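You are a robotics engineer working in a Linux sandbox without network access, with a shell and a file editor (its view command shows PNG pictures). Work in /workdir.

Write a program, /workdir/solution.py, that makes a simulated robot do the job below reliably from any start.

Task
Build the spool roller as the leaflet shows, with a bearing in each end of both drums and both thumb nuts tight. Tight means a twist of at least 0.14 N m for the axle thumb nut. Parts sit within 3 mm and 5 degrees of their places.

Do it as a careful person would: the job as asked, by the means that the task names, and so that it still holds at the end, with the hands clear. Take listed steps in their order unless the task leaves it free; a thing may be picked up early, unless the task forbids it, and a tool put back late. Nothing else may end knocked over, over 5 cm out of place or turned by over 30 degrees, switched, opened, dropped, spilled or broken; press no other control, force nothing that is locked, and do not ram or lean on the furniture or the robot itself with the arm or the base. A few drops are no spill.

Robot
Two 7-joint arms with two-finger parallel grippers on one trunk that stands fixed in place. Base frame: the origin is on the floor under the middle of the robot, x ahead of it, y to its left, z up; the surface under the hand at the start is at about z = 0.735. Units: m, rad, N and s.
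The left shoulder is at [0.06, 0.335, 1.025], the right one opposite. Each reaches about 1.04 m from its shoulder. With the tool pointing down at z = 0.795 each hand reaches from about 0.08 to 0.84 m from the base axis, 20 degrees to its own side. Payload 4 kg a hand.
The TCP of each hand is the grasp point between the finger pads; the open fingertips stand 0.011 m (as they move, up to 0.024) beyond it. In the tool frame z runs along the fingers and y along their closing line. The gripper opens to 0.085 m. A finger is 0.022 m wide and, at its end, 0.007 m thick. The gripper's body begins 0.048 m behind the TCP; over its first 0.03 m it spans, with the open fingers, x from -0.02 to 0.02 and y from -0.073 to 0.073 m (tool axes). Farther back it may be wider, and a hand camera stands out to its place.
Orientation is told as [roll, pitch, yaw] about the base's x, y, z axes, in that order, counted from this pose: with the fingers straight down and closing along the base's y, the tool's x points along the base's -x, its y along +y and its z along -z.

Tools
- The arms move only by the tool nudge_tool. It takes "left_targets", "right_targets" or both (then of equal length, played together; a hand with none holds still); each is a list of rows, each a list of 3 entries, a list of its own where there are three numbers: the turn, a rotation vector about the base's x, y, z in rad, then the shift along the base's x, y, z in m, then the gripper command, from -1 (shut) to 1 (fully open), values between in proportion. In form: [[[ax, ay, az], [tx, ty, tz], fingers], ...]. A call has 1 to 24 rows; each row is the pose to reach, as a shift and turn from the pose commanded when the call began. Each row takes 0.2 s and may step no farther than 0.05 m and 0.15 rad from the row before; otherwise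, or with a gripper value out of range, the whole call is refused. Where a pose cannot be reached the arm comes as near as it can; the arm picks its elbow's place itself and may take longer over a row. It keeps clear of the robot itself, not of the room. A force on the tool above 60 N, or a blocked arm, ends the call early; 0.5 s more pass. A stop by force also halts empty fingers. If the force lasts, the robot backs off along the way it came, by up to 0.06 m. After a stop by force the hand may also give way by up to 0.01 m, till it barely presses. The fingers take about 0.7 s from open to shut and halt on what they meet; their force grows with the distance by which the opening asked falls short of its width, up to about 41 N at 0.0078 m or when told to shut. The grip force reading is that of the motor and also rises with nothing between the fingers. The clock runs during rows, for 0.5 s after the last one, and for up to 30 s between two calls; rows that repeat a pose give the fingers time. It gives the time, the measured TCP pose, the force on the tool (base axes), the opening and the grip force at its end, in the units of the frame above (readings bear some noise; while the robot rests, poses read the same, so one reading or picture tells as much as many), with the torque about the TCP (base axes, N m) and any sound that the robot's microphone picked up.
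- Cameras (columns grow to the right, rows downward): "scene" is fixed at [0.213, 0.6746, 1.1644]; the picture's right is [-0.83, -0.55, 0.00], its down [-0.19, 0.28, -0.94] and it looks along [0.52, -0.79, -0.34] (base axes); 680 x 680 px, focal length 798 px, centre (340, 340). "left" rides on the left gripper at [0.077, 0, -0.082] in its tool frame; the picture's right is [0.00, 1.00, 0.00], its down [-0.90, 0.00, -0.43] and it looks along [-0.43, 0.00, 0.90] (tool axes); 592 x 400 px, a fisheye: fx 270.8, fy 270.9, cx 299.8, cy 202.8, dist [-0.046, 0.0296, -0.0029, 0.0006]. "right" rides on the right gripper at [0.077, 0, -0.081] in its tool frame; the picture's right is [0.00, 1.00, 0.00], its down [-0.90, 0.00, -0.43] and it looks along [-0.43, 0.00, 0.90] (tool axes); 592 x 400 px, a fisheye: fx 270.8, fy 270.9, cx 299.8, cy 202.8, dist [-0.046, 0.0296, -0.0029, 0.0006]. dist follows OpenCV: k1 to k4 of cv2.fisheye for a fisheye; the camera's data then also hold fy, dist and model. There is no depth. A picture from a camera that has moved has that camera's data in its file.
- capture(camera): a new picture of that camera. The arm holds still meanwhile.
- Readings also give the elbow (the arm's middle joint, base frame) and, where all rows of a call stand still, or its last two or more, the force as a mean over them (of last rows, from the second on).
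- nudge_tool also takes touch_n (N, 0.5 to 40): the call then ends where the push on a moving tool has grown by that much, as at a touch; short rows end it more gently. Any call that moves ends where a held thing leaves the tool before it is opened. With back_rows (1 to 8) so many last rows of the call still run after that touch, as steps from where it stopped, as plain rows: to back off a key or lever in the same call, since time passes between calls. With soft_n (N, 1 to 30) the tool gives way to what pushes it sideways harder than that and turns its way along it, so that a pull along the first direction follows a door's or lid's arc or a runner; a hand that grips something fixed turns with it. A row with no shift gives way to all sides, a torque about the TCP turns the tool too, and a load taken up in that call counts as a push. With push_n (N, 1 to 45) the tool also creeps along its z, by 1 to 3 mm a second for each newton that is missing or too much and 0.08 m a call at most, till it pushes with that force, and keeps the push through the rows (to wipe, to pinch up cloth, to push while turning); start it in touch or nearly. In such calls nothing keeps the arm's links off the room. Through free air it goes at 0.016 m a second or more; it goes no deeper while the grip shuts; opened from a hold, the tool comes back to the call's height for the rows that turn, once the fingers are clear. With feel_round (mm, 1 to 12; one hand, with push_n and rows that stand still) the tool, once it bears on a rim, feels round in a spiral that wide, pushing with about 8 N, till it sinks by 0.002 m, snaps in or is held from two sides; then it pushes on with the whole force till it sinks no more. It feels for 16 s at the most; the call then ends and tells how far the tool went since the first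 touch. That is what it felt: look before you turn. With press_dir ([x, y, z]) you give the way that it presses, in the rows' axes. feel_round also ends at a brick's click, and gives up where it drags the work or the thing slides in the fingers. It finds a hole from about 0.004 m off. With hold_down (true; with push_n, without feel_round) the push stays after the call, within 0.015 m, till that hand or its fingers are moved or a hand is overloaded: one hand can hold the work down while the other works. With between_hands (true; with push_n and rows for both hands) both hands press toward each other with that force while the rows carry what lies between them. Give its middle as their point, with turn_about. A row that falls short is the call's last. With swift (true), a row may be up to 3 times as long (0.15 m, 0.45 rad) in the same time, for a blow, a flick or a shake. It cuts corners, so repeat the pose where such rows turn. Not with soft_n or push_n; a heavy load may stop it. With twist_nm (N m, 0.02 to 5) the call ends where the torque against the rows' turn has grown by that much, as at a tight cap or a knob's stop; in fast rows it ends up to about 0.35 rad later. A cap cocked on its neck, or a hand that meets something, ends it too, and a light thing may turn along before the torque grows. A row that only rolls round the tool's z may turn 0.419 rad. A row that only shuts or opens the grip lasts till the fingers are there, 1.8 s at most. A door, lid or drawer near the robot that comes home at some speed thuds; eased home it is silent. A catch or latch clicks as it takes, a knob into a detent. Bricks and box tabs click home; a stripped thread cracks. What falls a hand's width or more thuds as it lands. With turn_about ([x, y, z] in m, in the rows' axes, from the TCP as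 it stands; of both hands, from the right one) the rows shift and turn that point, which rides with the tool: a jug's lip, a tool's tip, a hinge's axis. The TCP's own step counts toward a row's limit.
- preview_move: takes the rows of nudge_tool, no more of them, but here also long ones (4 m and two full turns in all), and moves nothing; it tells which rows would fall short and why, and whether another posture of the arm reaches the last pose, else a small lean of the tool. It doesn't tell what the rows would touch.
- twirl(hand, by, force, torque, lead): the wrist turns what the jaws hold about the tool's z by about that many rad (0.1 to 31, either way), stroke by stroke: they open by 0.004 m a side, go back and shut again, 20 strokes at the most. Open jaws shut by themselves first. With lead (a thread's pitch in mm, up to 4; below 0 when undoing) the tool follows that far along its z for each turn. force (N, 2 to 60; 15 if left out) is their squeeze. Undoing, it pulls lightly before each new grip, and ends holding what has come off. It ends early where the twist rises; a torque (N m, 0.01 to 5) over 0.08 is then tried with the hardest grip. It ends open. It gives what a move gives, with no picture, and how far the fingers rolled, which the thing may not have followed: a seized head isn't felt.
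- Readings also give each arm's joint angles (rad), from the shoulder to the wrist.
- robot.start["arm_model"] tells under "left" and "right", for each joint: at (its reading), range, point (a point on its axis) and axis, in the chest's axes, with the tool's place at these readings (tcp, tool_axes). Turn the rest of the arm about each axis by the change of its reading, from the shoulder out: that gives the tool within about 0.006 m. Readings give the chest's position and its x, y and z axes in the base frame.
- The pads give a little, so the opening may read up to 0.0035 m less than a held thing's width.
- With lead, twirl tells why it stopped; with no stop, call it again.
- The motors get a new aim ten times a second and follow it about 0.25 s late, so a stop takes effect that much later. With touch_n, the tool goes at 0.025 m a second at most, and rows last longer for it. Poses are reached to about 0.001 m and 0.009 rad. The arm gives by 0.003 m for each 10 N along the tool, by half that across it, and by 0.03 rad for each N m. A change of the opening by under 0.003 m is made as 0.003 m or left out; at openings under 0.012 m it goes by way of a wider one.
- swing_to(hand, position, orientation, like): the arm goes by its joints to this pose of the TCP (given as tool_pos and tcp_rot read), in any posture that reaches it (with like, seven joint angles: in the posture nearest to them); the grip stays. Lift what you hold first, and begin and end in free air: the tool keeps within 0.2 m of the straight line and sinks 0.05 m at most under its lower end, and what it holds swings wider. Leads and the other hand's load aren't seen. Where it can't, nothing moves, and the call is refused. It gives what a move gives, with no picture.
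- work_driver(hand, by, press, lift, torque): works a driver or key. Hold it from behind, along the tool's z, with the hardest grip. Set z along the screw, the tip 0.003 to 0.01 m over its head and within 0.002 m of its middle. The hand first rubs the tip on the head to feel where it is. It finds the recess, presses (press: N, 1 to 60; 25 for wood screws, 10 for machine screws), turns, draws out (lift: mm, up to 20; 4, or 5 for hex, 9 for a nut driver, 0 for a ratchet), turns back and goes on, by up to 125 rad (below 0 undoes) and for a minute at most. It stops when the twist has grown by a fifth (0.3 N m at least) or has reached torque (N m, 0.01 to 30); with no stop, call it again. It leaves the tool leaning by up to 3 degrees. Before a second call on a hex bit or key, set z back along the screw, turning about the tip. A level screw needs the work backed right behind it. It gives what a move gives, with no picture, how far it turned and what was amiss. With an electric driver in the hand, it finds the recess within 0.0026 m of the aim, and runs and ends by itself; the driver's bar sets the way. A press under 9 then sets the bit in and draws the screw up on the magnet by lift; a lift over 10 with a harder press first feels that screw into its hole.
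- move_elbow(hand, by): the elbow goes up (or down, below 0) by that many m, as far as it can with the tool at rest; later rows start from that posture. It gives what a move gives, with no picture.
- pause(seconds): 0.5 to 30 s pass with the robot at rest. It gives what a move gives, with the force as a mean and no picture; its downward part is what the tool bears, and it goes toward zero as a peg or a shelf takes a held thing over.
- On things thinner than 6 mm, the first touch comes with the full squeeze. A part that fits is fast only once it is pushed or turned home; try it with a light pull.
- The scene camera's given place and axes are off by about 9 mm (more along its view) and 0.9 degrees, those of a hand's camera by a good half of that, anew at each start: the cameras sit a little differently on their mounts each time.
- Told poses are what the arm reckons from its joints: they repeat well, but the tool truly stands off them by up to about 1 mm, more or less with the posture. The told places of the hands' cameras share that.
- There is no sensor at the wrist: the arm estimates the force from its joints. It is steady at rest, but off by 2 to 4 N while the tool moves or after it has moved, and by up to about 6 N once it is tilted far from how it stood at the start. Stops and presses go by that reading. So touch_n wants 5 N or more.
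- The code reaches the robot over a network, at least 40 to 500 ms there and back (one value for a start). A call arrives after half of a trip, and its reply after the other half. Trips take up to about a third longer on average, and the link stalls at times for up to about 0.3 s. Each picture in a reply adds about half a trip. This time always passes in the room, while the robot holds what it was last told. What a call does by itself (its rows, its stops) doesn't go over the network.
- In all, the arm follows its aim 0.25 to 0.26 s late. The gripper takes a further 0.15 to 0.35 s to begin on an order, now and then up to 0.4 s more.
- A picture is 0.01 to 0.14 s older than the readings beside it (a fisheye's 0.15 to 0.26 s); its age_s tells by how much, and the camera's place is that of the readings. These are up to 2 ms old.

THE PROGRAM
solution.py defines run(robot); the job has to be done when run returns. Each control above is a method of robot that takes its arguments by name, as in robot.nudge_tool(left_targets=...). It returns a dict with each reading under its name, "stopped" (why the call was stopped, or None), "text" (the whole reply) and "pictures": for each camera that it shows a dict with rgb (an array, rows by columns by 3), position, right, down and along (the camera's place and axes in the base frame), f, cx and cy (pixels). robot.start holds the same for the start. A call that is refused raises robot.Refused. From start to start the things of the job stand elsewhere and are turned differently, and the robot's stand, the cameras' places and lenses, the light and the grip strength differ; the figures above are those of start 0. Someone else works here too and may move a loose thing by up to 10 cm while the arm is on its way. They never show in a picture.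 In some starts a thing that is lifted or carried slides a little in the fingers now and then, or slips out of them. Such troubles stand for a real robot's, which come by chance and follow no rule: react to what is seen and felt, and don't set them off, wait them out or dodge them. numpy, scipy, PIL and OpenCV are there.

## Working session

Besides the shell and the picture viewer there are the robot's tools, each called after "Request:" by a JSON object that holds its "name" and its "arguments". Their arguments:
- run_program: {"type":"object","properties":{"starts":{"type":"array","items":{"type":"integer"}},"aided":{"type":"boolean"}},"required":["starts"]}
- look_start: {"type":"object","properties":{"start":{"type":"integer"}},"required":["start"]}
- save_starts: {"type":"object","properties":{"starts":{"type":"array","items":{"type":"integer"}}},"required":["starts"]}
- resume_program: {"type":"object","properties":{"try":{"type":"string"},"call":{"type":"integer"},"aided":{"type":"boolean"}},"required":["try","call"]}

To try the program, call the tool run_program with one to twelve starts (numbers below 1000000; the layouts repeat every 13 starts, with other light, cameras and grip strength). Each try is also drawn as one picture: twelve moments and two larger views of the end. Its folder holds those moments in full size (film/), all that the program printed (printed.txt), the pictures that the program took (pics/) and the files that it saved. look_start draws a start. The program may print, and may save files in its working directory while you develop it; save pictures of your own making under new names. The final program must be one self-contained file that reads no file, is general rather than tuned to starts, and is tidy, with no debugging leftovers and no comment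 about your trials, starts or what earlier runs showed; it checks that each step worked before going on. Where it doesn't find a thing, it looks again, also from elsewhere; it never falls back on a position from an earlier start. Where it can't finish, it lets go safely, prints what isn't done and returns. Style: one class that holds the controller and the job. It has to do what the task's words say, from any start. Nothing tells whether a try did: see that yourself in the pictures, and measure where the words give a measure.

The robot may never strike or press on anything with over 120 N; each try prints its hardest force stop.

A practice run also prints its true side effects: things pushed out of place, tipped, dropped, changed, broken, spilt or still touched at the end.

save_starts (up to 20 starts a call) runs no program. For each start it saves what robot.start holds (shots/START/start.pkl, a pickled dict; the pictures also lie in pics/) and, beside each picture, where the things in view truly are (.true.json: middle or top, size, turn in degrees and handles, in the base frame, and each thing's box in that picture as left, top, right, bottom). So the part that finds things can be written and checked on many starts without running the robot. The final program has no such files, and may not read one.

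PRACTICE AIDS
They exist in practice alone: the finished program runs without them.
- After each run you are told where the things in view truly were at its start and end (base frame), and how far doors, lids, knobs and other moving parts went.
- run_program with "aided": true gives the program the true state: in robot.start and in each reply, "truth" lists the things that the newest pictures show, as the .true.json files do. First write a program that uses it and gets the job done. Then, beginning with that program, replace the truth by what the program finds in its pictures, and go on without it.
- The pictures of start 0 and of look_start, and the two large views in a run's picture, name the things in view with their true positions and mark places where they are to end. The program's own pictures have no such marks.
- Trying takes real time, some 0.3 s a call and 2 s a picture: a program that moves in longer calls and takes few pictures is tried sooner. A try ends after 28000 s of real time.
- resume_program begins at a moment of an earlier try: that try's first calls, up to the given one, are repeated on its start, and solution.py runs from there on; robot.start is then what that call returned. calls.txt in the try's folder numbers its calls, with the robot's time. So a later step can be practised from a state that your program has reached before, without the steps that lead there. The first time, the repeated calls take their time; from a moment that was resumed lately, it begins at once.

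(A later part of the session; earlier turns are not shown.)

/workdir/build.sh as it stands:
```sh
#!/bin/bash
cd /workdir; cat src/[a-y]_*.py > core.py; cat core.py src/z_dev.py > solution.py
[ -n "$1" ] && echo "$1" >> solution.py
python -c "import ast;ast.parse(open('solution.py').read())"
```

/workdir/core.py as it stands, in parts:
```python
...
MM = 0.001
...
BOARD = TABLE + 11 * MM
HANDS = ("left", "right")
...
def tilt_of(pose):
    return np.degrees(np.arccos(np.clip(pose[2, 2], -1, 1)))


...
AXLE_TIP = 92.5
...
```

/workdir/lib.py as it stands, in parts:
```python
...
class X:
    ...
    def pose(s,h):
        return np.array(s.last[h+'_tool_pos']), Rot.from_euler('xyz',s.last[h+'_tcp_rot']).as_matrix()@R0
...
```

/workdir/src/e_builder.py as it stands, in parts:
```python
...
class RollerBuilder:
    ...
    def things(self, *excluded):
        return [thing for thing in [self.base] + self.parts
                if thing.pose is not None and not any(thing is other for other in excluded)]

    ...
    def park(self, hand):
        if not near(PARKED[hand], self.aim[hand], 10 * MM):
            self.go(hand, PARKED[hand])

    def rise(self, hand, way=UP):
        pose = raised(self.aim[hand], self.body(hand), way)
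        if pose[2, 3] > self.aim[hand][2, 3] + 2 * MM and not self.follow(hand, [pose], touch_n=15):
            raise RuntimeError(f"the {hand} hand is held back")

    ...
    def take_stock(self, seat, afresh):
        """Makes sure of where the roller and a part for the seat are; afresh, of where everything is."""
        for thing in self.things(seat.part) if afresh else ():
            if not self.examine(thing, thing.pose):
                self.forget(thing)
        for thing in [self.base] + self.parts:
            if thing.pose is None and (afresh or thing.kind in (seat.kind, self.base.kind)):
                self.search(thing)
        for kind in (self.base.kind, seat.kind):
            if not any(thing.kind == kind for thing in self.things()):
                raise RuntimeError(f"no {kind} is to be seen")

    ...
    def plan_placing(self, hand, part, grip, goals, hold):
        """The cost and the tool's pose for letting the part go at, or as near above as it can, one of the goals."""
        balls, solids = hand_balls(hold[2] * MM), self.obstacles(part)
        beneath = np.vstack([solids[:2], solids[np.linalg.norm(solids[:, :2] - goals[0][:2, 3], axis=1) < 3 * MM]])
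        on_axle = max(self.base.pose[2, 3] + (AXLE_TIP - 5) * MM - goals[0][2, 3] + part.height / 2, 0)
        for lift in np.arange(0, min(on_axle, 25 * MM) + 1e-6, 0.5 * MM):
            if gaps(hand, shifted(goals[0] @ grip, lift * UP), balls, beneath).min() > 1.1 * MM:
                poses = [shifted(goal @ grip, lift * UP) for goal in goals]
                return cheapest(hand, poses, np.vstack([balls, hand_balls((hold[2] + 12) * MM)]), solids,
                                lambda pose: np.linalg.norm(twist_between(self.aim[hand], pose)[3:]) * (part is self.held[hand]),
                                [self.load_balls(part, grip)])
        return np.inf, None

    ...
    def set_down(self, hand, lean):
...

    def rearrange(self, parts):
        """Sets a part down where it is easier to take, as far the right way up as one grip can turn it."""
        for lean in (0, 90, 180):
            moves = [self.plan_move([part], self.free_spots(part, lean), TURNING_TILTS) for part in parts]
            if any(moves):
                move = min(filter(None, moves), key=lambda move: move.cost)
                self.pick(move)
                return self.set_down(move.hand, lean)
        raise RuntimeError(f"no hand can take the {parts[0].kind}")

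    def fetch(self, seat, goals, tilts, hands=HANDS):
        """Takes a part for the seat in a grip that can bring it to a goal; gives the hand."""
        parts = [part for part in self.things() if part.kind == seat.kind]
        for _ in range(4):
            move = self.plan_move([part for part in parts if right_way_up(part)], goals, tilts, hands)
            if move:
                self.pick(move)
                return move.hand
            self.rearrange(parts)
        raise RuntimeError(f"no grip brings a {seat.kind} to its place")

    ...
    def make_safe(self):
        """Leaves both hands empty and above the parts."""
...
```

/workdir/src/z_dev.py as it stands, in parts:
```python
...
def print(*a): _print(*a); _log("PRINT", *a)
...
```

```bash
cd /workdir && sed -n 519,660p src/e_builder.py; cat src/d_planning.py; cat src/z_dev.py; cat lg.sh
```

```text
    def stop_steadying(self):
        hand = self.steadying
        if hand is not None:
            self.set_fingers(hand, 0.056)
            self.rise(hand, -self.aim[hand][:3, 2])
            self.steadying = None

    def twists(self, hand, unloaded):
        """The twist on the nut, as the turning hand feels it and as the steadying hand does."""
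        holder = OTHER[hand]
        push = np.subtract(self.reading[holder + "_force"], unloaded[holder + "_force"])
        lever = self.tool(holder)[:3, 3] - self.tool(hand)[:3, 3]
        return self.reading[hand + "_torque"][2] - unloaded[hand + "_torque"][2], -np.cross(lever, push)[2]

    def turn_nut(self, hand, nut, grip, azimuths):
        """Turns the nut in the fingers through the azimuths, following its thread; False if it resists."""
        unloaded, home = self.reading, self.base.pose[2, 3] + STEPS[-1][3] * MM
        for first in range(1, len(azimuths), 4):
            poses = []
            for azimuth in azimuths[first:first + 4]:
                nut.pose[2, 3] = max(nut.pose[2, 3] - PITCH * STROKE_STEP / 360, home)
                poses += spun(nut.pose[:3, 3], 0, [azimuth])
            if not self.follow(hand, [pose @ grip for pose in poses], twist_nm=0.6) or self.twists(hand, unloaded)[1] > 0.1:
                return False
        return True

    def regrip_nut(self, stroke, nut, azimuth):
        hand = stroke.hand
        start = azimuth_of(hand, self.aim[hand])
        azimuths = np.linspace(start, azimuth, 2 + int(abs(azimuth - start) / (7.5 if stroke.tilt else 22)))
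        poses = [pose @ stroke.grip for pose in spun(nut.pose[:3, 3], 0, azimuths)]
        self.follow(hand, poses[:1])
        if not self.follow(hand, poses[1:], turning=0.14 if stroke.tilt else 0.4):
            raise RuntimeError(f"the {hand} hand can't turn back round the nut")
        self.grasp(hand, HOLDS["nut"][2] * MM, "nut")

    def tighten(self, stroke, nut):
        """Tries the nut with the fingers closing across the roller, which bears the twist best; True if it is tight."""
        hand = stroke.hand
        start = max(stroke.azimuths[:-4], key=lambda a: abs(leaning(a - 18, 0)[:, 0] @ self.base.pose[:3, 0]))
        self.regrip_nut(stroke, nut, start)
        unloaded, felt = self.reading, []
        for pose in spun(nut.pose[:3, 3], 0, start - np.arange(3, 37, 3)):
            self.follow(hand, [pose @ stroke.grip])
            felt.append(np.mean(self.twists(hand, unloaded)))
        return sorted(felt)[-3] > TIGHT

    def start_nut(self, seat, stroke):
        """Sets a nut on the axle's tip and gives it its first turn."""
        def on_tip():
            return self.seat_poses(seat, stroke.azimuths[:1], (AXLE_TIP + 7) * MM - seat.place[2])

        for part in self.things(self.base):
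            if not self.examine(part, part.pose):
                self.forget(part)
                raise RuntimeError("a nut is no longer where it was")
        hand = self.fetch(seat, on_tip(), {stroke.tilt: 0}, [stroke.hand])
        self.steady(seat, stroke)
        self.lower_onto_axle(hand, seat, on_tip)
        self.held[hand], seat.part.pose = None, on_tip()[0]
        self.turn_nut(hand, seat.part, seat.part.grip, stroke.azimuths)

    def return_to_nut(self, seat, stroke):
        self.steady(seat, stroke)
        self.opening[stroke.hand] = 0.036
        pose = spun(seat.part.pose[:3, 3], 0, stroke.azimuths[:1])[0] @ stroke.grip
        self.travel(stroke.hand, raised(pose, self.body(stroke.hand)))
        self.approach(stroke.hand, pose, "nut")

    def fit_nut(self, seat):
        stroke = self.plan_stroke(seat)
        if seat.part is None:
            self.start_nut(seat, stroke)
        elif not (self.check_seat(seat) and seat.tight):
            self.return_to_nut(seat, stroke)
        else:
            return
        hand, nut, free, seat.tight = stroke.hand, seat.part, True, False
        for _ in range(4 + 250 // len(stroke.azimuths)):
            self.set_fingers(hand, 0.036)
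            if seat.tight:
                break
            self.measure(self.base, self.look(hand))
            nut.pose[:2, 3] = apply(self.base.pose, seat.place)[:2]
            if free:
                self.regrip_nut(stroke, nut, stroke.azimuths[0])
                free = self.turn_nut(hand, nut, stroke.grip, stroke.azimuths)
            else:
                seat.tight, free = self.tighten(stroke, nut), True
        self.make_safe()
        if not (self.check_seat(seat) and seat.tight):
            raise RuntimeError("the nut isn't tight yet")

    # ------------------------------------------------------------ the job

    def make_safe(self):
        """Leaves both hands empty and above the parts."""
        for hand in sorted(HANDS, key=lambda hand: hand == self.steadying):
            if hand == self.steadying:
                self.stop_steadying()
                continue
            if self.held[hand] is None and self.opening[hand] == 0:
                self.release(hand)
            self.rise(hand)
        for hand, part in self.held.items():
            if part is not None:
                self.set_down(hand, 90 * round(tilt_of(part.pose) / 90))

    def complete(self, seat):
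        for attempt in range(10):
            try:
                self.make_safe()
                self.take_stock(seat, afresh=attempt % 3 == 2)
                (self.fit_nut if seat.kind == "nut" else self.fit_plain_part)(seat)
                self.join(seat)
                return print(f"{seat.name}: in place")
            except (RuntimeError, self.robot.Refused) as trouble:
                print(f"{seat.name}: {trouble}")
        raise RuntimeError(f"gave up on the {seat.name}")

    def build(self):
        try:
            self.survey()
            for seat in self.seats:
                self.complete(seat)
        except (RuntimeError, self.robot.Refused) as trouble:
            print(trouble)
        try:
            self.make_safe()
            for hand in HANDS:
                self.park(hand)
        except (RuntimeError, self.robot.Refused) as trouble:
            print(trouble)
        missing = [seat.name for seat in self.seats if not seat.done]
        print("Not done: " + ", ".join(missing) if missing else "The spool roller is built.")


def run(robot):
    RollerBuilder(robot).build()


# ---------------------------------------------------------------- reach, room and grips

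SHOULDER = {hand: np.array([0.06, 0.335 * SIDE[hand], 1.025]) for hand in HANDS}
UPPER_ARM, FOREARM, WRIST = 0.421, 0.314, 0.3095
CARRY_HEIGHT = BOARD + 114 * MM
AZIMUTHS = range(0, 360, 15)
PARKED = {hand: frame((0.6, 0.41 * SIDE[hand], 0.98), pointing(-10 * SIDE[hand], 15)) for hand in HANDS}
AT_EASE = {hand: frame((0.58, 0.18 * SIDE[hand], 0.92), pointing(-20 * SIDE[hand], 0)) for hand in HANDS}
PITCH, STROKE_STEP, TIGHT = 1.25 * MM, 10, 0.16

# The line along which the pads touch a part (its middle and half its length), the part's width there,
# and how far beyond the TCP that line is best held, all in mm.
HOLDS = {"bearing": ((0, 0, 0), 3, 22, 19), "loose cheek": ((0, -1.85, 0), 3.2, 22.3, 19),
         "nut": ((0, 0, 2.25), 4.5, 24.4, 19), "drum": ((0, 0, 35.5), 1.5, 36, 10), "lying drum": ((0, 0, 0), 9, 30, 14)}

# Tilts of the hand and what each costs: the best ones let its camera see both the part and the axle.
FITTING_TILTS = {"bearing": {37: 0, 25: 0.5, 15: 0.8, 0: 1}, "drum": {20: 0, 10: 0.5, 30: 0.7, 0: 1},
                 "loose cheek": {45: 0, 30: 0.5, 15: 1, 0: 1.3}}
TURNING_TILTS = {tilt: (tilt / 60) ** 2 for tilt in range(-40, 61, 10)}


def azimuth_of(hand, pose):
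    """Where the hand's camera side faces, counted so that the wrist can turn from any value to any other."""
    middle = -25 * SIDE[hand]
    return middle + wrapped(heading(pose[:3, 1]) + 90 - middle)


def arm_joints(hand, pose):
    """The elbow, when it is as high as it can be, and the wrist."""
    wrist = pose[:3, 3] - WRIST * pose[:3, 2]
    span, way = np.linalg.norm(wrist - SHOULDER[hand]), unit(wrist - SHOULDER[hand])
    along = (span ** 2 + UPPER_ARM ** 2 - FOREARM ** 2) / (2 * span)
    return SHOULDER[hand] + along * way + max(UPPER_ARM ** 2 - along ** 2, 0) ** 0.5 * unit(UP - way * way[2]), wrist


def strain(hand, pose):
    """How awkward the pose is for the arm; infinite if it is out of reach."""
    elbow, wrist = arm_joints(hand, pose)
    span = np.linalg.norm(wrist - SHOULDER[hand])
    swing = azimuth_of(hand, pose) - heading(wrist - SHOULDER[hand])
    if not 0.35 < span < 0.727 or abs(swing) > 156 or unit(wrist - elbow) @ pose[:3, 2] < -0.35:
        return np.inf
    stretch, crossing = max(span - 0.66, 0.45 - span, 0), max(0.05 - SIDE[hand] * wrist[1], 0)
    return (swing / 90) ** 2 + (stretch / 0.05) ** 2 + (crossing / 0.1) ** 2


@lru_cache(maxsize=None)
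def hand_balls(opening):
    """The hand as balls in the tool frame, with the corners of its fingertips."""
    corners = product((-11 * MM, 11 * MM), np.outer((-1, 1), (opening / 2, opening / 2 + 7.5 * MM)).ravel())
    return np.vstack([as_balls(hand_solids(opening))] + [(x, y, fingertip(opening), 0) for x, y in corners])


def gaps(hand, pose, balls, solids):
    """How near the balls that ride with the tool, and the arm, come to each solid."""
    elbow, wrist = arm_joints(hand, pose)
    arm = np.c_[np.vstack([np.linspace(SHOULDER[hand], elbow, 7), np.linspace(elbow, wrist, 6)]), np.full(13, 0.055)]
    balls = np.vstack([np.c_[apply(pose, balls[:, :3]), balls[:, 3]], arm])
    return (distances(balls[:, :3], solids) - balls[:, 3:]).min(0)


def raised(pose, balls, way=UP):
    """The pose drawn back until everything that rides with the tool is above the tallest part."""
    lowest = (apply(pose, balls[:, :3])[:, 2] - balls[:, 3]).min()
    return shifted(pose, way * max(CARRY_HEIGHT - lowest, 0) / way[2])


def sweep(hand, start, end):
    """Small steps from start to end that turn the way round which the wrist can."""
    swing = np.radians(azimuth_of(hand, end) - azimuth_of(hand, start)) * np.r_[0, 0, 0, UP]
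    twist = twist_between(start, nudged(end, -swing))
    count = 1 + int(max(np.linalg.norm(twist[:3]) / 0.04, np.linalg.norm(np.abs(twist[3:]) + np.abs(swing[3:])) / 0.135))
    return [nudged(nudged(start, twist * share), swing * share) for share in np.linspace(0, 1, count + 1)[1:]]


def route(hand, start, end, balls, solids):
    """The lowest way from start to end that is in reach and keeps clear, or None."""
    least = min(12 * MM, *(gaps(hand, pose, balls, solids).min() - 2 * MM for pose in (start, end)))
    level = min(raised(pose, balls)[2, 3] for pose in (start, end))
    for height in level + np.array([0, 0.015, 0.035, 0.07, 0.12, 0.18, 0.25]):
        corners = [raised(shifted(pose, max(height - pose[2, 3], 0) * UP), balls) for pose in (start, end)]
        legs = [sweep(hand, a, b) for a, b in zip([start] + corners, corners + [end]) if not np.allclose(a, b)]
        poses = sum(legs, [])
        if all(np.linalg.norm(arm_joints(hand, pose)[1] - SHOULDER[hand]) < 0.731
               and gaps(hand, pose, balls, solids).min() > least for pose in poses):
            return poses
    return None


def cheapest(hand, poses, balls, solids, dislike=None, load=(), straight=False):
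    """The cost of the best of the poses, and that pose.  The first two solids are the table and the board.

    The hand comes from above, or straight along its fingers, and has to reach that far with its load.
    """
    best, costs = (np.inf, None), [strain(hand, pose) + (dislike(pose) if dislike else 0) for pose in poses]
    for index in np.argsort(costs):
        pose, cost = poses[index], costs[index]
        if cost >= best[0]:
            break
        above = raised(pose, np.vstack([balls, *load]), -pose[:3, 2] if straight else UP)
        if np.isfinite(strain(hand, above)):
            way = twist_between(pose, above)
            room = np.min([gaps(hand, nudged(pose, way * share), balls, solids) for share in (0, 0.15, 0.5, 1)], 0)
            cost += 2 * (np.clip(1 - room[2:] / (12 * MM), 0, 1) ** 2).sum()
            if room.min() > 0.5 * MM and cost < best[0]:
                best = cost, pose
    return best


def hold_of(part):
    return HOLDS["lying drum" if part.kind == "drum" and not is_level(part.pose) else part.kind]


def design_grip(hold, rotation, rests):
    """The cost and the pose, in the part's frame, of the fullest grip with these tool axes.

    The fingertips stay off the floor at each rest: a pose of the part and the floor's height there.
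    """
    middle, half, width, depth = (np.multiply(value, MM) for value in hold)
    tip = fingertip(width)
    spots = np.array(list(product(np.arange(-8, 8.1, 0.5), [0], np.arange(6, 27, 0.5)))) * MM
    line = spots[:, None] + np.linspace(-half, half, 21)[:, None] * rotation[2]
    bare = 1 - ((np.abs(line[..., 0]) < 10.5 * MM) & (line[..., 2] < tip - 0.3 * MM)).mean(1)
    cost = (3 * bare) ** 2 + ((spots - depth * UP) ** 2).sum(1) / (12 * MM) ** 2
    for pose, floor in rests:
        corners = np.array(list(product((-11 * MM, 11 * MM), np.multiply((-1, 1), width / 2 + 16 * MM), [tip]))) - spots[:, None]
        cost[apply(pose, middle)[2] + (corners @ (pose[2, :3] @ rotation)).min(1) < floor + 1.2 * MM] = np.inf
    cost[bare > 0.65] = np.inf
    return cost.min(), frame(middle - rotation @ spots[cost.argmin()], rotation)


def spun(position, lean=0, azimuths=AZIMUTHS):
    return [frame(position, leaning(azimuth, lean)) for azimuth in azimuths]


def same_poses(part):
    """The poses that a part's roundness makes equal to its own, each with its y level."""
    if part.colour == ORANGE:
        return [part.pose]
    axis = part.pose[:3, 2] * (-1 if part.kind != "nut" and part.pose[2, 2] < 0 else 1)
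    if is_level(part.pose):
        return spun(part.pose[:3, 3], 0 if axis[2] > 0 else 180)
    return spun(part.pose[:3, 3], np.degrees(np.arccos(axis[2])), [heading(axis)])


def right_way_up(part):
    return is_level(part.pose) and (part.kind != "nut" or part.pose[2, 2] > 0)


# ==== DEV ONLY ====
import pickle, sys, time, traceback, os
np.set_printoptions(suppress=True, precision=4, linewidth=220)
_LOG = open("dev.log", "w", buffering=1)
_SHOTS = []
_print = print
def _log(*a): _print(*a, file=_LOG)
def print(*a): _print(*a); _log("PRINT", *a)
def _ptxt(hand, T):
    az = azimuth_of(hand, T); d = turn(np.radians(az) * UP)[:, 0]
    return "%s az %.0f tilt %.0f" % (np.round(T[:3, 3], 4), az, np.degrees(np.arctan2(T[:3, 2] @ d, -T[2, 2])))
class Dev(RollerBuilder):
    truth = None
    def follow(self, hand, poses, turning=0.14, **stops):
        goal = poses[-1] if poses else self.aim[hand]
        try:
            return RollerBuilder.follow(self, hand, poses, turning, **stops)
        finally:
            r = self.reading; e = twist_between(goal, self.tool(hand))
            _log("  %6.1f %-9s %s %s err %s %.3f w %.1f f %.0f F %s Tz %.2f %s %s" % (r["time"], sys._getframe(1).f_code.co_name[:9], hand[0], _ptxt(hand, self.tool(hand)), np.round(e[:3] * 1e3, 1), np.linalg.norm(e[3:]), self.width(hand) * 1e3, r[hand + "_finger_force"], r[hand + "_force"], r[hand + "_torque"][2],
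                 (r["stopped"] or "")[:110], {k: v for k, v in r.items() if not k.startswith(("left", "right", "chest")) and k not in ("text", "time", "stopped", "truth", "pictures", "arm_model")} or ""))
    def look(self, hand):
        self.note(self.robot.pause(seconds=0.5))
        self.aim[hand] = self.tool(hand)
        r = self.robot.capture(camera=hand); self.truth = r.get("truth")
        v = self.view_of(r["pictures"][hand], self.tool(hand) @ self.mount[hand])
        _SHOTS.append(dict(view=v, hand=hand, truth=self.truth, things=[copy_of(t) for t in self.things()], board=self.board.pose, tool=self.tool(hand), mount=self.mount[hand]))
        _log("  look #%d %s (%s) elbow %s q %s" % (len(_SHOTS) - 1, hand, sys._getframe(1).f_code.co_name, self.reading[hand + "_elbow"], self.reading[hand + "_joint angles"]))
        return v
    def vs_truth(self, thing):
        names = {"bearing": "drum bearing", "drum": "roller drum", "nut": "axle thumb nut"}
        c = [t for t in self.truth or [] if t["name"] == names.get(thing.kind, thing.kind)]
        if not c or thing.pose is None: return ""
        p = apply(thing.pose, (0, -0.004 * (thing.colour == ORANGE), 0.0445 * (thing.kind == "axle cheek")))
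        t = min(c, key=lambda t: np.linalg.norm(p - t["centre"]))
        return "TRUE err %s tilt %s yaw %s" % (np.round((p - t["centre"]) * 1e3, 1), t["tilt"], t["yaw"])
    def show(self, tag, thing, before=None):
        if thing.pose is None: return _log("    ", tag, thing.kind, None)
        d = "" if before is None else "moved %s %s" % (np.round(twist_between(before, thing.pose)[:3] * 1e3, 1), np.round(np.degrees(twist_between(before, thing.pose)[3:]), 1))
        _log("    %s %s match %.2f at %s lean %.1f yaw %.1f %s %s" % (tag, thing.kind, thing.match, np.round(thing.pose[:3, 3], 4), tilt_of(thing.pose), heading(thing.pose[:3, 0]), d, self.vs_truth(thing)))
    def refit(self, thing, view, reaches, **changes):
        t = RollerBuilder.refit(self, thing, view, reaches, **changes); self.trials.append(t); return t
    trials = []
    def measure(self, thing, view):
        before = thing.pose; _SHOTS[-1]["things"] = [copy_of(t) for t in self.things()]
        try: RollerBuilder.measure(self, thing, view); _SHOTS[-1]["things"] = [copy_of(t) for t in self.things()]
        finally: self.show("measure" if thing.pose is not None else "MISSED", self.trials[-1], before)
    def measure_held(self, hand, view):
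        part = self.held[hand]; before = part.pose
        try: RollerBuilder.measure_held(self, hand, view); _SHOTS[-1]["things"] = [copy_of(t) for t in self.things()]
        finally:
            for t in self.trials[-2:]: self.show("held" if t.pose is part.pose else " (no)", t, before)
    def adopt(self, thing, found):
        RollerBuilder.adopt(self, thing, found); thing.match = found.match; self.show("adopt", thing)
    def check_seat(self, seat):
        ok = None
        try: ok = RollerBuilder.check_seat(self, seat); return ok
        finally:
            n = len(np.arange(0, (AXLE_TIP + 12) * MM - seat.place[2], 4 * MM))
            if self.base.pose is not None: self.show("seat %s" % ok, max(self.trials[-n:], key=evidence), self.base.pose @ frame(seat.place))
            _SHOTS[-1]["things"] = [copy_of(t) for t in self.things()]
    def plan_move(self, parts, goals, tilts, hands=HANDS):
        t = time.process_time(); m = RollerBuilder.plan_move(self, parts, goals, tilts, hands)
        _log("    plan %.1fs" % (time.process_time() - t), m and ("%s %s cost %.2f %s point %s" % (m.part.kind, m.hand, m.cost, _ptxt(m.hand, m.pick), np.round(apply(np.linalg.inv(m.grip), np.multiply(m.hold[0], MM)) * 1e3, 1))))
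        return m
    def plan_stroke(self, seat):
        s = RollerBuilder.plan_stroke(self, seat); _log("    stroke", s.hand, s.tilt, round(s.azimuths[0]), round(s.azimuths[-1])); return s
    def twists(self, hand, unloaded):
        t = RollerBuilder.twists(self, hand, unloaded); _log("    twists %.2f %.2f" % t); return t
    def complete(self, seat):
        _log("==", seat.name)
        if seat.name == STOP_AT: raise RuntimeError("dev stop")
        RollerBuilder.complete(self, seat)
STOP_AT = None
def run(robot):
    b = Dev(robot)
    try: b.build()
    except Exception:
        _log(traceback.format_exc()); _print(traceback.format_exc()[-700:])
    finally:
        _log("END", b.reading["time"], "cpu", time.process_time())
        for s in _SHOTS: s["view"].picture = {k: v for k, v in s["view"].picture.items()}
        pickle.dump(_SHOTS, open("shots.pkl", "wb"))
#!/bin/bash
# lg.sh run "seat name" [nlines] [skip]
awk -v s="== $2" 'index($0,s)==1{f=1} f' runs/$1/dev.log | sed -E 's/ elbow \[.*//; s/stopped in row ([0-9]+) \([a-z]+ hand\): the force on the tool changed.*/TOUCH/; s/ +/ /g; s/\[ /[/g' | cut -c1-${W:-175} | tail -n +$((${4:-0}+1)) | head -n ${3:-60}
```

```bash
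cd /workdir && cat src/b_vision.py src/c_finding.py
```

```text
# ---------------------------------------------------------------- pictures

# For each colour: weights of red, green and blue that make it stand out, and the least step of that
# sum, as a share of the brightness, that counts as an edge.  No weights: any change counts.
CUES = {ORANGE: ((1, -1, 0), 0.25), EYE: ((1, -1, 0), 0.25), BLUE: ((-0.5, -0.5, 1), 0.25),
        RED: ((1, -0.5, -0.5), 0.18), BRASS: ((0, 1, -1), 0.2), GREY: ((-1, 0, 1), 0.15),
        HOLE: ((-0.33, -0.33, -0.33), 0.25), BLACK: ((0, 0, 0), 0.12), STEEL: ((0, 0, 0), 0.12),
        PLAIN: ((0, 0, 0), 0.12)}
CUE_TABLE = np.array([np.r_[CUES[colour]] for colour in sorted(CUES)], np.float32)


def camera_pose(picture):
    axes = np.column_stack([picture["right"], picture["down"], picture["along"]])
    return frame(picture["position"], Rotation.from_matrix(axes).as_matrix())


def lens_factor(picture, angle):
    return 1 + sum(k * angle ** (2 * n + 2) for n, k in enumerate(picture["dist"]))


def focal_lengths(picture):
    return np.array([picture["f"], picture.get("fy", picture["f"])])


def project(view, points):
    picture, local = view.picture, (points - view.pose[:3, 3]) @ view.pose[:3, :3]
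    if "dist" in picture:
        off_axis = np.hypot(local[..., 0], local[..., 1]) + 1e-12
        angle = np.minimum(np.arctan2(off_axis, local[..., 2]), 1.5)
        scale = angle * lens_factor(picture, angle) / off_axis
    else:
        scale = 1 / np.maximum(local[..., 2], 1e-3)
    return local[..., :2] * scale[..., None] * focal_lengths(picture) + [picture["cx"], picture["cy"]]


def rays_through(view, pixels):
    picture = view.picture
    flat = (np.asarray(pixels, float) - [picture["cx"], picture["cy"]]) / focal_lengths(picture)
    if "dist" in picture:
        angle = off_axis = np.hypot(flat[:, 0], flat[:, 1]) + 1e-12
        for _ in range(6):
            angle = off_axis / lens_factor(picture, angle)
        flat = flat * (np.tan(np.minimum(angle, 1.5)) / off_axis)[:, None]
    return unit(np.c_[flat, np.ones(len(flat))]) @ view.pose[:3, :3].T


def on_level(view, rays, z):
    eye = view.pose[:3, 3]
    return eye + rays * ((z - eye[2]) / np.minimum(rays[:, 2], -0.02))[:, None]


def in_picture(view, pixels, border=6):
    picture = view.picture
    rows, columns = picture["rgb"].shape[:2]
    inside = (np.abs(pixels - [columns / 2, rows / 2]) < [columns / 2 - border, rows / 2 - border]).all(-1)
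    if "dist" in picture:
        inside &= np.hypot(pixels[..., 0] - columns / 2, pixels[..., 1] - rows / 2) < columns / 2 - border - 6
    return inside


def sample(view, pixels):
    pixels = pixels.astype(np.float32)
    return cv2.remap(view.picture["rgb"], pixels[..., 0], pixels[..., 1], cv2.INTER_LINEAR).astype(np.float32)


def standout(rgb, colour):
    return rgb @ CUE_TABLE[colour, :3] / (rgb.mean(-1) + 10)


def near_sight(eye, centre, radius, solids):
    """The solids that may cover, or lie behind, a ball as seen from the eye."""
    way, offsets = unit(centre - eye), solids[:, :3] - eye
    along = offsets @ way
    aside = np.linalg.norm(offsets - along[:, None] * way, axis=1)
    cone = 1.2 * radius * np.maximum(along / np.linalg.norm(centre - eye), 1)
    return solids[aside < np.linalg.norm(solids[:, 3:6], axis=1) + cone]


def seen_edges(view, edges, solids):
    """Those edge points that the view should show, with the direction across the edge."""
    eye = view.pose[:3, 3]
    back = unit(eye - edges[:, :3])
    shown = ((back * edges[:, 9:12]).sum(1) > edges[:, 16]) != ((back * edges[:, 12:15]).sum(1) > 0)
    edges, back = edges[shown], back[shown]
    shown = in_picture(view, project(view, edges[:, :3]))
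    edges, back = edges[shown], back[shown]
    across = unit(np.cross(edges[:, 3:6], back))
    across *= np.sign((across * edges[:, 6:9]).sum(1))[:, None]
    if len(edges):
        centre = edges[:, :3].mean(0)
        solids = near_sight(eye, centre, np.linalg.norm(edges[:, :3] - centre, axis=1).max(), solids)
        probes = edges[:, :3] + 0.8 * MM * across + 0.3 * MM * edges[:, 9:12] - eye
        depths = ray_depths(eye, unit(probes), solids)
        covered = depths < np.linalg.norm(probes, axis=1)[:, None] - 1 * MM
        blended = np.isfinite(depths) & (solids[:, 7] == edges[:, 15:16])
        shown = ~(covered | blended).any(1)
        edges, across = edges[shown], across[shown]
    return edges[:, :3], across, edges[:, 15].astype(int)


def edge_offsets(view, points, across, colours, reach):
    """Searches across each edge point for the edge: its offset in pixels, and whether there is one."""
    pixel = np.linalg.norm(points - view.pose[:3, 3], axis=1) / view.picture["f"]
    steps = np.arange(-reach - 2.5, reach + 2.6, 0.5)
    rgb = sample(view, project(view, points[:, None] + (across * pixel[:, None])[:, None] * steps[:, None]))
    weights, least = CUE_TABLE[colours, :3], CUE_TABLE[colours, 3]
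    level, brightness = np.einsum("nkc,nc->nk", rgb, weights), rgb.mean(2) + 10
    by_hue = np.abs(weights.sum(1)) < 0.1
    share = np.where(by_hue[:, None], level / brightness, np.sign(weights.sum(1))[:, None] * np.log(brightness))
    drop = share[:, :-4] - share[:, 4:]
    slope = np.maximum(level[:, :-2] - level[:, 2:], 0)[:, 1:-1]
    free = ~weights.any(1)
    if free.any():
        logs = np.log(rgb[free] + 10)
        drop[free] = np.sqrt(((logs[:, :-4] - logs[:, 4:]) ** 2).mean(2))
        slope[free] = ((rgb[free][:, :-2] - rgb[free][:, 2:]) ** 2).sum(2)[:, 1:-1]
    steps = steps[2:-2]
    rows = np.arange(len(points))
    best = 3 + (drop * np.exp(-0.5 * (steps / reach) ** 2))[:, 3:-3].argmax(1)
    window = best[:, None] + np.arange(-3, 4)
    mass = slope[rows[:, None], window] ** 2 + 1e-6
    peak = drop[rows, best]
    found = (peak > least) & (peak >= 0.9 * drop[rows[:, None], window].max(1))
    glow = 0.25 * np.isin(colours, (ORANGE, EYE)) - 0.3 * (colours == BLUE)
    return (mass * steps[window]).sum(1) / mass.sum(1) - glow, found, pixel


def edge_pulls(view, edges, solids, reach):
    """For the edges found: their points, the pixels that a metre of shift is worth, their offsets.

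    Also, by colour, how many edge points the view should show and how many it does show in place.
    """
    points, across, colours = seen_edges(view, edges, solids)
    if len(points) < 6:
        return np.zeros((0, 3)), np.zeros((0, 3)), np.zeros(0), np.zeros((2, len(CUE_TABLE)))
    offsets, found, pixel = edge_offsets(view, points, across, colours, reach)
    in_place = found / (1 + (offsets / 1.3) ** 4)
    counts = [np.bincount(colours, weights, len(CUE_TABLE)) for weights in (None, in_place)]
    return points[found], (across / pixel[:, None])[found], offsets[found], np.array(counts)


def fit(things, views, obstacles, reaches=(6, 3, 2, 2), mount=None):
    """Moves the things until their outlines lie on the edges in the views, and notes how well they do.

    A thing's leeway says how far it may shift and turn; all views but the last may slip a little.
    Given the leeway of the camera on its mount, this corrects the camera too and returns that.
    """
    slips = [SLIP] * (len(views) - 1) + [SLIP * (1e-3 if mount is None else 1)]
    leeways = [thing.leeway for thing in things] + slips + [SLIP * 1e-3 if mount is None else mount]
    stiffness = block_diag(*[np.linalg.inv(leeway @ leeway.T) for leeway in leeways])
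    state = np.zeros((len(leeways), 6))
    starts = [thing.pose for thing in things]
    for reach in reaches:
        solids = np.vstack([obstacles] + [placed(thing.solids, thing.pose) for thing in things])
        counts = np.zeros((len(things), len(views), 2, len(CUE_TABLE)))
        rows, offsets = [], []
        for v, view in enumerate(views):
            mounted = view.pose @ nudged(np.eye(4), state[-1])
            slipped = SimpleNamespace(picture=view.picture, pose=nudged(mounted, state[len(things) + v]))
            eye, axes, blockers = slipped.pose[:3, 3], slipped.pose[:3, :3], np.vstack([solids, view.hands])
            for n, thing in enumerate(things):
                points, pull, offset, counts[n, v] = edge_pulls(slipped, placed_edges(thing.edges, thing.pose),
                                                                blockers, reach)
                row, lever = np.zeros((len(pull), len(leeways), 6)), np.cross(points - eye, pull)
                row[:, n] = np.c_[pull, np.cross(points - thing.pose[:3, 3], pull)]
                row[:, len(things) + v] = -np.c_[pull, lever]
                row[:, -1] = -np.c_[pull @ axes, lever @ axes]
                rows.append(row.reshape(len(pull), state.size))
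                offsets.append(offset)
        rows, offsets = np.vstack(rows), np.concatenate(offsets)
        step = np.zeros(state.size)
        for softness in (reach / 2, reach / 3, reach / 4):
            weighted = rows.T / (1 + ((offsets - rows @ step) / softness) ** 2)
            step = np.linalg.solve(weighted @ rows + stiffness, weighted @ offsets - stiffness @ state.ravel())
        state += step.reshape(-1, 6)
        for thing, start, twist, count in zip(things, starts, state, counts):
            thing.pose, thing.expected, thing.matched = nudged(start, twist), count[:, 0], count[:, 1]
            thing.match = thing.matched.sum() / (thing.expected.sum() + 5)
    return nudged(np.eye(4), state[-1])


def leeway_of(shift, turns, axes=np.eye(3)):
    """Standard deviations (mm, degrees) along and about the given axes."""
    return np.kron(np.eye(2), axes) @ np.diag(np.r_[np.multiply(shift, MM), np.radians(turns)])


SLIP = leeway_of((0.5, 0.5, 0.5), (0.12, 0.12, 0.12))
RESTING = leeway_of((10, 10, 0.05), (0.02, 0.02, 15))
LEVEL = leeway_of((10, 10, 4), (0.02, 0.02, 15))
FREE = leeway_of((6, 6, 3), (15, 15, 15))
ON_AXLE = leeway_of((0.3, 0.3, 5), (0.2, 0.2, 0.2))
MOUNTING = leeway_of((5, 5, 5), (0.5, 0.5, 0.5))


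def new_thing(kind, pose=None, leeway=RESTING):
    """A thing whose pose is None isn't known to be anywhere."""
    return SimpleNamespace(kind=kind, pose=pose, leeway=leeway, match=0.0, **vars(MODELS[kind]))


def copy_of(thing, **changes):
    return SimpleNamespace(**{**vars(thing), **changes})


# ---------------------------------------------------------------- finding things

def top_grid(cell, reach):
    """Points at the board's height, in rows along x, as far as the arms work."""
    axes = np.arange(0.65 - reach, 0.65 + reach, cell), np.arange(-1.5 * reach, 1.5 * reach, cell), BOARD
    return np.stack(np.meshgrid(*axes, indexing="ij"), -1)[:, :, 0]


def unhidden(view, points, solids):
    eye = view.pose[:3, 3]
    depths = ray_depths(eye, unit(points - eye), solids).min(1, initial=np.inf)
    return in_picture(view, project(view, points)) & (depths > np.linalg.norm(points - eye, axis=1))


def find_board(views):
    """The board's pose, with its y toward the leaflet, from where the table's wood shows round it."""
    cell = 10 * MM
    grid = top_grid(cell, 0.5)
    seen, wood = np.zeros((2,) + grid.shape[:2], np.float32)
    for view in views:
        shown = unhidden(view, grid.reshape(-1, 3), view.hands).reshape(seen.shape)
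        rgb = sample(view, project(view, grid))
        seen += shown
        wood += shown & (standout(rgb, GREY) < -0.25) & (standout(rgb, ORANGE) < 0.55)
    bare = np.where(wood > 0, -2, np.minimum(seen, 1)).astype(np.float32)
    wood /= np.maximum(seen, 1)
    offsets = np.stack(np.meshgrid(*[np.arange(-42, 43) * cell] * 2, indexing="ij"), -1)
    trials = []
    for angle in np.radians(np.arange(0, 180, 2)):
        axes = turn(angle * UP)
        beyond = (np.abs(offsets @ axes[:2, :2]) - [0.3, 0.15]).max(-1)
        inside, band = (beyond < 0).astype(np.float32), (np.abs(beyond - 0.02) < 0.02).astype(np.float32)
        score = sum(cv2.filter2D(field, -1, mask / mask.sum(), borderType=cv2.BORDER_CONSTANT)
                    for field, mask in ((bare, inside), (wood, band)))
        trials.append((score.max(), frame(grid.reshape(-1, 3)[score.argmax()], axes)))
    score, pose = max(trials, key=lambda trial: trial[0])
    local = apply(np.linalg.inv(pose), grid)
    strips = [(np.abs(local[..., 0]) < 0.17) & (np.abs(local[..., 1] - side * 0.24) < 0.06) for side in (1, -1)]
    near, far = (wood[strip & (seen > 0)].sum() / ((seen[strip] > 0).sum() + 20) for strip in strips)
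    board = new_thing("board", pose if near < far else pose @ frame(rotation=turn(np.pi * UP)))
    board.match = score
    return board


def floor_under(board, points):
    return np.where((np.abs(apply(np.linalg.inv(board.pose), points)[..., :2]) < [0.3, 0.15]).all(-1), BOARD, TABLE)


def colour_strength(rgb, colour):
    """How strongly a top view shows the colour: from 1 on it counts."""
    red, green, blue = np.moveaxis(rgb / (rgb.mean(2, keepdims=True) + 10), 2, 0)
    if colour == BLACK:
        disc = cv2.getStructuringElement(cv2.MORPH_ELLIPSE, (25, 25))
        return cv2.GaussianBlur(cv2.morphologyEx(np.log(rgb.max(2) + 10), cv2.MORPH_BLACKHAT, disc), (0, 0), 3.5) / 0.28
    return np.clip({ORANGE: (red - green) / 0.5, BLUE: (2 * blue - red - green) / 0.9,
                    RED: np.minimum(red - green, 3 * (red + 2 * blue - 3 * green)) / 0.2}[colour], 0, 2)


def patches(views, colour, board, blockers):
    """The middle and lengthwise heading of each patch of the colour that the views agree on."""
    level, least, most = {ORANGE: (10, 100, 2500), BLUE: (30, 80, 2500), RED: (10, 8, 200), BLACK: (8, 1, 9)}[colour]
    grid = top_grid(2 * MM, 0.4)
    grid[..., 2] = cv2.blur(floor_under(board, grid), (9, 9)) + level * MM
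    blockers = np.vstack([blockers, placed(LEAFLET, board.pose)])
    total, seen = np.zeros((2,) + grid.shape[:2])
    for view in views:
        coarse = grid[1::3, 1::3]
        shown = np.linalg.norm(coarse - view.pose[:3, 3], axis=2) < 0.42
        shown[shown] = unhidden(view, coarse[shown], np.vstack([view.hands, blockers]))
        shown = cv2.erode(cv2.resize(shown.astype(np.float32), grid.shape[1::-1]), np.ones((3, 3)))
        weight = shown / np.linalg.norm(grid - view.pose[:3, 3], axis=2) ** 2
        total += weight * colour_strength(cv2.GaussianBlur(sample(view, project(view, grid)), (0, 0), 0.6), colour)
        seen += weight
    strength = total / (seen + 1)
    if colour == BLACK:
        strength *= strength >= cv2.dilate(strength, np.ones((9, 9)))
    count, labels = cv2.connectedComponents(cv2.morphologyEx(np.uint8(strength > 0.8), cv2.MORPH_CLOSE, np.ones((5, 5))))
    for label in range(1, count):
        points, weights = grid[labels == label], np.maximum(strength[labels == label], 0) ** 3
        if least <= len(points) <= most:
            middle = weights @ points / weights.sum()
            yield middle, heading(np.linalg.eigh((points - middle).T @ (points - middle))[1][:, -1])


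def resting_ways(part, length):
    """How a part may lie: its rotation, the height of its middle above the floor, and its leeway."""
    flat = (part.height + part.stand) / 2
    if part.colour == ORANGE:
        return [(leaning(length + flip, 0), flat, LEVEL) for flip in (0, 180)]
    if part.kind == "drum":
        return [(np.eye(3), flat, LEVEL), (leaning(length, 90), part.radius, LEVEL)]
    level = [(leaning(0, tilt), flat, LEVEL) for tilt in ((0, 180) if part.kind == "nut" else (0,))]
    return level + [(leaning(azimuth, tilt), part.radius, FREE) for azimuth in range(0, 360, 30) for tilt in (50, 92)]


def evidence(thing):
    return thing.matched.sum() - 0.5 * thing.expected.sum()


def all_solids(things):
    return np.vstack([NO_SOLIDS] + [placed(thing.solids, thing.pose) for thing in things if thing.pose is not None])


def is_level(pose):
    return abs(pose[2, 2]) > np.cos(np.radians(14))


def identify(part, point, length, views, board, obstacles):
    """The part, lying in the way that explains best what the views show at the point."""
    def remoteness(view):
        shown = unhidden(view, point + MM * circle(14, 8)[0], np.vstack([view.hands, obstacles])).mean()
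        return np.linalg.norm(point - view.pose[:3, 3]) + 1 - shown

    views = sorted(views, key=remoteness)[:4]
    sight, long = point - views[0].pose[:3, 3], part.colour == ORANGE
    reach = max(4, round((12 if long else 6) * MM * views[0].picture["f"] / np.linalg.norm(sight)))
    floors = set(floor_under(board, point + circle(15 * MM + part.height / 2, 8)[0]))
    trials = []
    for (rotation, height, leeway), floor in product(resting_ways(part, length), floors):
        middle = on_level(views[0], unit(sight)[None], floor + height)[0]
        offsets = np.outer((-20, 20), rotation[:, 0]) if long else circle(7, 5 * (leeway is LEVEL))[0]
        for offset in [0, *offsets]:
            trials.append(copy_of(part, pose=frame(middle + offset * MM, rotation), leeway=leeway))
            fit(trials[-1:], views[:1], obstacles, (reach, reach // 2, 3, 2))
    trials = sorted(trials, key=evidence)
    trials = [trial for leeway in (LEVEL, FREE) for trial in [t for t in trials if t.leeway is leeway][-4:]]
    for trial in trials:
        fit([trial], views[::-1], obstacles, (6, 3, 2, 2))
    return max((trial for trial in trials if trial.leeway is LEVEL or not is_level(trial.pose)), key=evidence)


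def settle(thing, board):
    """Puts a level thing at the nearest height at which it can rest."""
    if thing.leeway is LEVEL:
        rest = floor_under(board, thing.pose[:3, 3]) + (thing.height / 2 if is_level(thing.pose) else thing.radius)
        gap = min(rest - thing.pose[2, 3], rest + thing.stand - thing.pose[2, 3], key=abs)
        thing.pose, thing.leeway = shifted(thing.pose, gap * UP * (abs(gap) < 20 * MM)), RESTING


def convincing(thing):
    axles = thing.expected[:, STEEL].sum()
    return thing.match > 0.5 and evidence(thing) > 5 and (axles < 15 or thing.matched[:, STEEL].sum() > 0.3 * axles)


def find_things(part, views, board, known):
    """Things like the part that the views show, besides those known; the clearest first."""
    found = []
    for point, length in patches(views, part.colour, board, all_solids(known)):
        obstacles = all_solids(known + found)
        if distances(point[None], obstacles).min(initial=1) > 6 * MM:
            thing = identify(part, point, length, views, board, obstacles)
            if convincing(thing) and distances(thing.pose[None, :3, 3], obstacles).min(initial=1) > 3 * MM:
                found.append(thing)
    return sorted(found, key=evidence, reverse=True)


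def camera_correction(views, board):
    """How the camera truly sits on its mount, from views of the same parts from several sides."""
    for seed in views:
        things = []
        for kind in ("axle cheek", "loose cheek", "drum", "bearing"):
            things += [thing for thing in find_things(new_thing(kind), [seed], board, things) if thing.leeway is LEVEL]
        if not any(thing.colour == ORANGE for thing in things):
            continue
        ordered = sorted(views, key=lambda view: np.linalg.norm(twist_between(seed.pose, view.pose)[3:]))
        correction = np.eye(4)
        for count in range(2, len(views) + 3):
            if count > len(views):
                for thing in things:
                    settle(thing, board)
            corrected = [copy_of(view, pose=view.pose @ correction) for view in ordered[:count]]
            correction = correction @ fit(things, corrected, NO_SOLIDS, (14, 8, 4, 2) if count <= len(views) else (3, 2),
                                          MOUNTING)
        if max(thing.match for thing in things if thing.colour == ORANGE) > 0.7:
            return correction
    return None
```

```bash
cd /workdir && python - <<'EOF'
import re
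p='src/e_builder.py'; s=open(p).read()
def rep(a,b):
    global s
    assert s.count(a)==1,(a,s.count(a))
    s=s.replace(a,b)
rep('''        on_axle = max(self.base.pose[2, 3] + (AXLE_TIP - 5) * MM - goals[0][2, 3] + part.height / 2, 0)
''','''        on_axle = max(BOARD + (AXLE_TIP - 1.5) * MM - goals[0][2, 3] + part.height / 2, 0)
''')
rep('''        for thing in self.things(seat.part) if afresh else ():''','''        for thing in self.things(seat.part, *self.held.values()) if afresh else ():''')
rep('''        parts = [part for part in self.things() if part.kind == seat.kind]
        for _ in range(4):
''','''        for hand in hands:
            if self.held[hand] is not None:
                return hand
        self.put_back()
        parts = [part for part in self.things() if part.kind == seat.kind]
        for _ in range(4):
''')
rep('''    def rearrange(self, parts):''','''    def put_back(self):
        for hand, part in self.held.items():
            if part is not None:
                self.set_down(hand, 90 * round(tilt_of(part.pose) / 90))

    def rearrange(self, parts):''')
rep('''        for part in self.things(self.base):
            if not self.examine''','''        for part in self.things(self.base, *self.held.values()):
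            if not self.examine''')
rep('''        """Leaves both hands empty and above the parts."""''','''        """Lets go of the roller and leaves both hands above the parts."""''')
rep('''            self.rise(hand)
        for hand, part in self.held.items():
            if part is not None:
                self.set_down(hand, 90 * round(tilt_of(part.pose) / 90))
''','''            self.rise(hand)
''')
rep('''                self.make_safe()
                self.take_stock(seat, afresh=attempt % 3 == 2)
''','''                self.make_safe()
                if self.base.pose is not None:
                    self.put_back()
                self.take_stock(seat, afresh=attempt % 3 == 2)
''')
rep('''        try:
            self.make_safe()
            for hand in HANDS:
                self.park(hand)
        except (RuntimeError, self.robot.Refused) as trouble:
            print(trouble)
''','''        for _ in range(3):
            try:
                self.make_safe()
                self.put_back()
                for hand in HANDS:
                    self.park(hand)
                break
            except (RuntimeError, self.robot.Refused) as trouble:
                print(trouble)
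''')
open(p,'w').write(s)
EOF
./build.sh && echo ok
```

```text
ok
```

Request:
{"name": "run_program", "arguments": {"starts": [13,23], "aided": true}}

```text
start 13: the program ran to its end; ended at 965 s after 553 calls; force stops 0; side effects: none; picture: runs/016_start13/film.png
truly, at the start (base frame, m): drum bearing middle [0.635, 0.155, 0.756], turned -90.0 degrees; roller drum middle [0.652, 0.312, 0.783], turned 20.0 degrees; drum bearing middle [0.655, 0.215, 0.756], turned -90.0 degrees; drum bearing middle [0.635, -0.115, 0.756], turned -90.0 degrees; roller drum middle [0.782, -0.252, 0.783], turned 103.0 degrees; drum bearing middle [0.655, -0.175, 0.756], turned -90.0 degrees; loose cheek middle [0.786, 0.02, 0.758], turned -90.0 degrees; axle thumb nut middle [0.593, 0.132, 0.753], turned 152.0 degrees; axle thumb nut middle [0.546, -0.079, 0.747], turned -108.0 degrees
truly, at the end (base frame, m): roller drum middle [0.673, 0.068, 0.791], turned 18.0 degrees; roller drum middle [0.67, -0.031, 0.791], turned 103.0 degrees; loose cheek middle [0.667, 0.019, 0.832], turned -92.0 degrees; axle thumb nut middle [0.673, 0.068, 0.844], turned -69.0 degrees; axle thumb nut middle [0.67, -0.032, 0.844], turned 10.0 degrees
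lower bearing 1: in place
lower bearing 2: in place
drum 1: in place
drum 2: in place
upper bearing 1: in place
upper bearing 2: in place
loose cheek: the left hand was stopped on its way
loose cheek: the left hand was stopped on its way
loose cheek: in place
thumb nut 1: in place
thumb nut 2: in place
The spool roller is built.

start 23: the program ran to its end; ended at 1091 s after 592 calls; force stops 0; side effects: none; picture: runs/016_start23/film.png
truly, at the start (base frame, m): drum bearing middle [0.635, 0.155, 0.756], turned -90.0 degrees; roller drum middle [0.723, 0.305, 0.783], turned -168.0 degrees; drum bearing middle [0.655, 0.215, 0.756], turned -90.0 degrees; drum bearing middle [0.635, -0.115, 0.756], turned -90.0 degrees; roller drum middle [0.682, -0.231, 0.783], turned -74.0 degrees; drum bearing middle [0.655, -0.175, 0.756], turned -90.0 degrees; loose cheek middle [0.786, 0.02, 0.758], turned -90.0 degrees; axle thumb nut middle [0.736, 0.125, 0.753], turned 102.0 degrees; axle thumb nut middle [0.584, -0.108, 0.753], turned 162.0 degrees; axle cheek middle [0.666, 0.02, 0.794], turned -90.0 degrees
truly, at the end (base frame, m): roller drum middle [0.67, 0.07, 0.791], turned -172.0 degrees; roller drum middle [0.665, -0.03, 0.791], turned -77.0 degrees; loose cheek middle [0.664, 0.021, 0.832], turned -93.0 degrees; axle thumb nut middle [0.67, 0.07, 0.844], turned -102.0 degrees; axle thumb nut middle [0.665, -0.03, 0.844], turned -140.0 degrees
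lower bearing 1: in place
lower bearing 2: in place
drum 1: in place
drum 2: in place
upper bearing 1: in place
upper bearing 2: in place
loose cheek: in place
thumb nut 1: the nut slipped out of the left hand
thumb nut 1: in place
thumb nut 2: in place
The spool roller is built.
```

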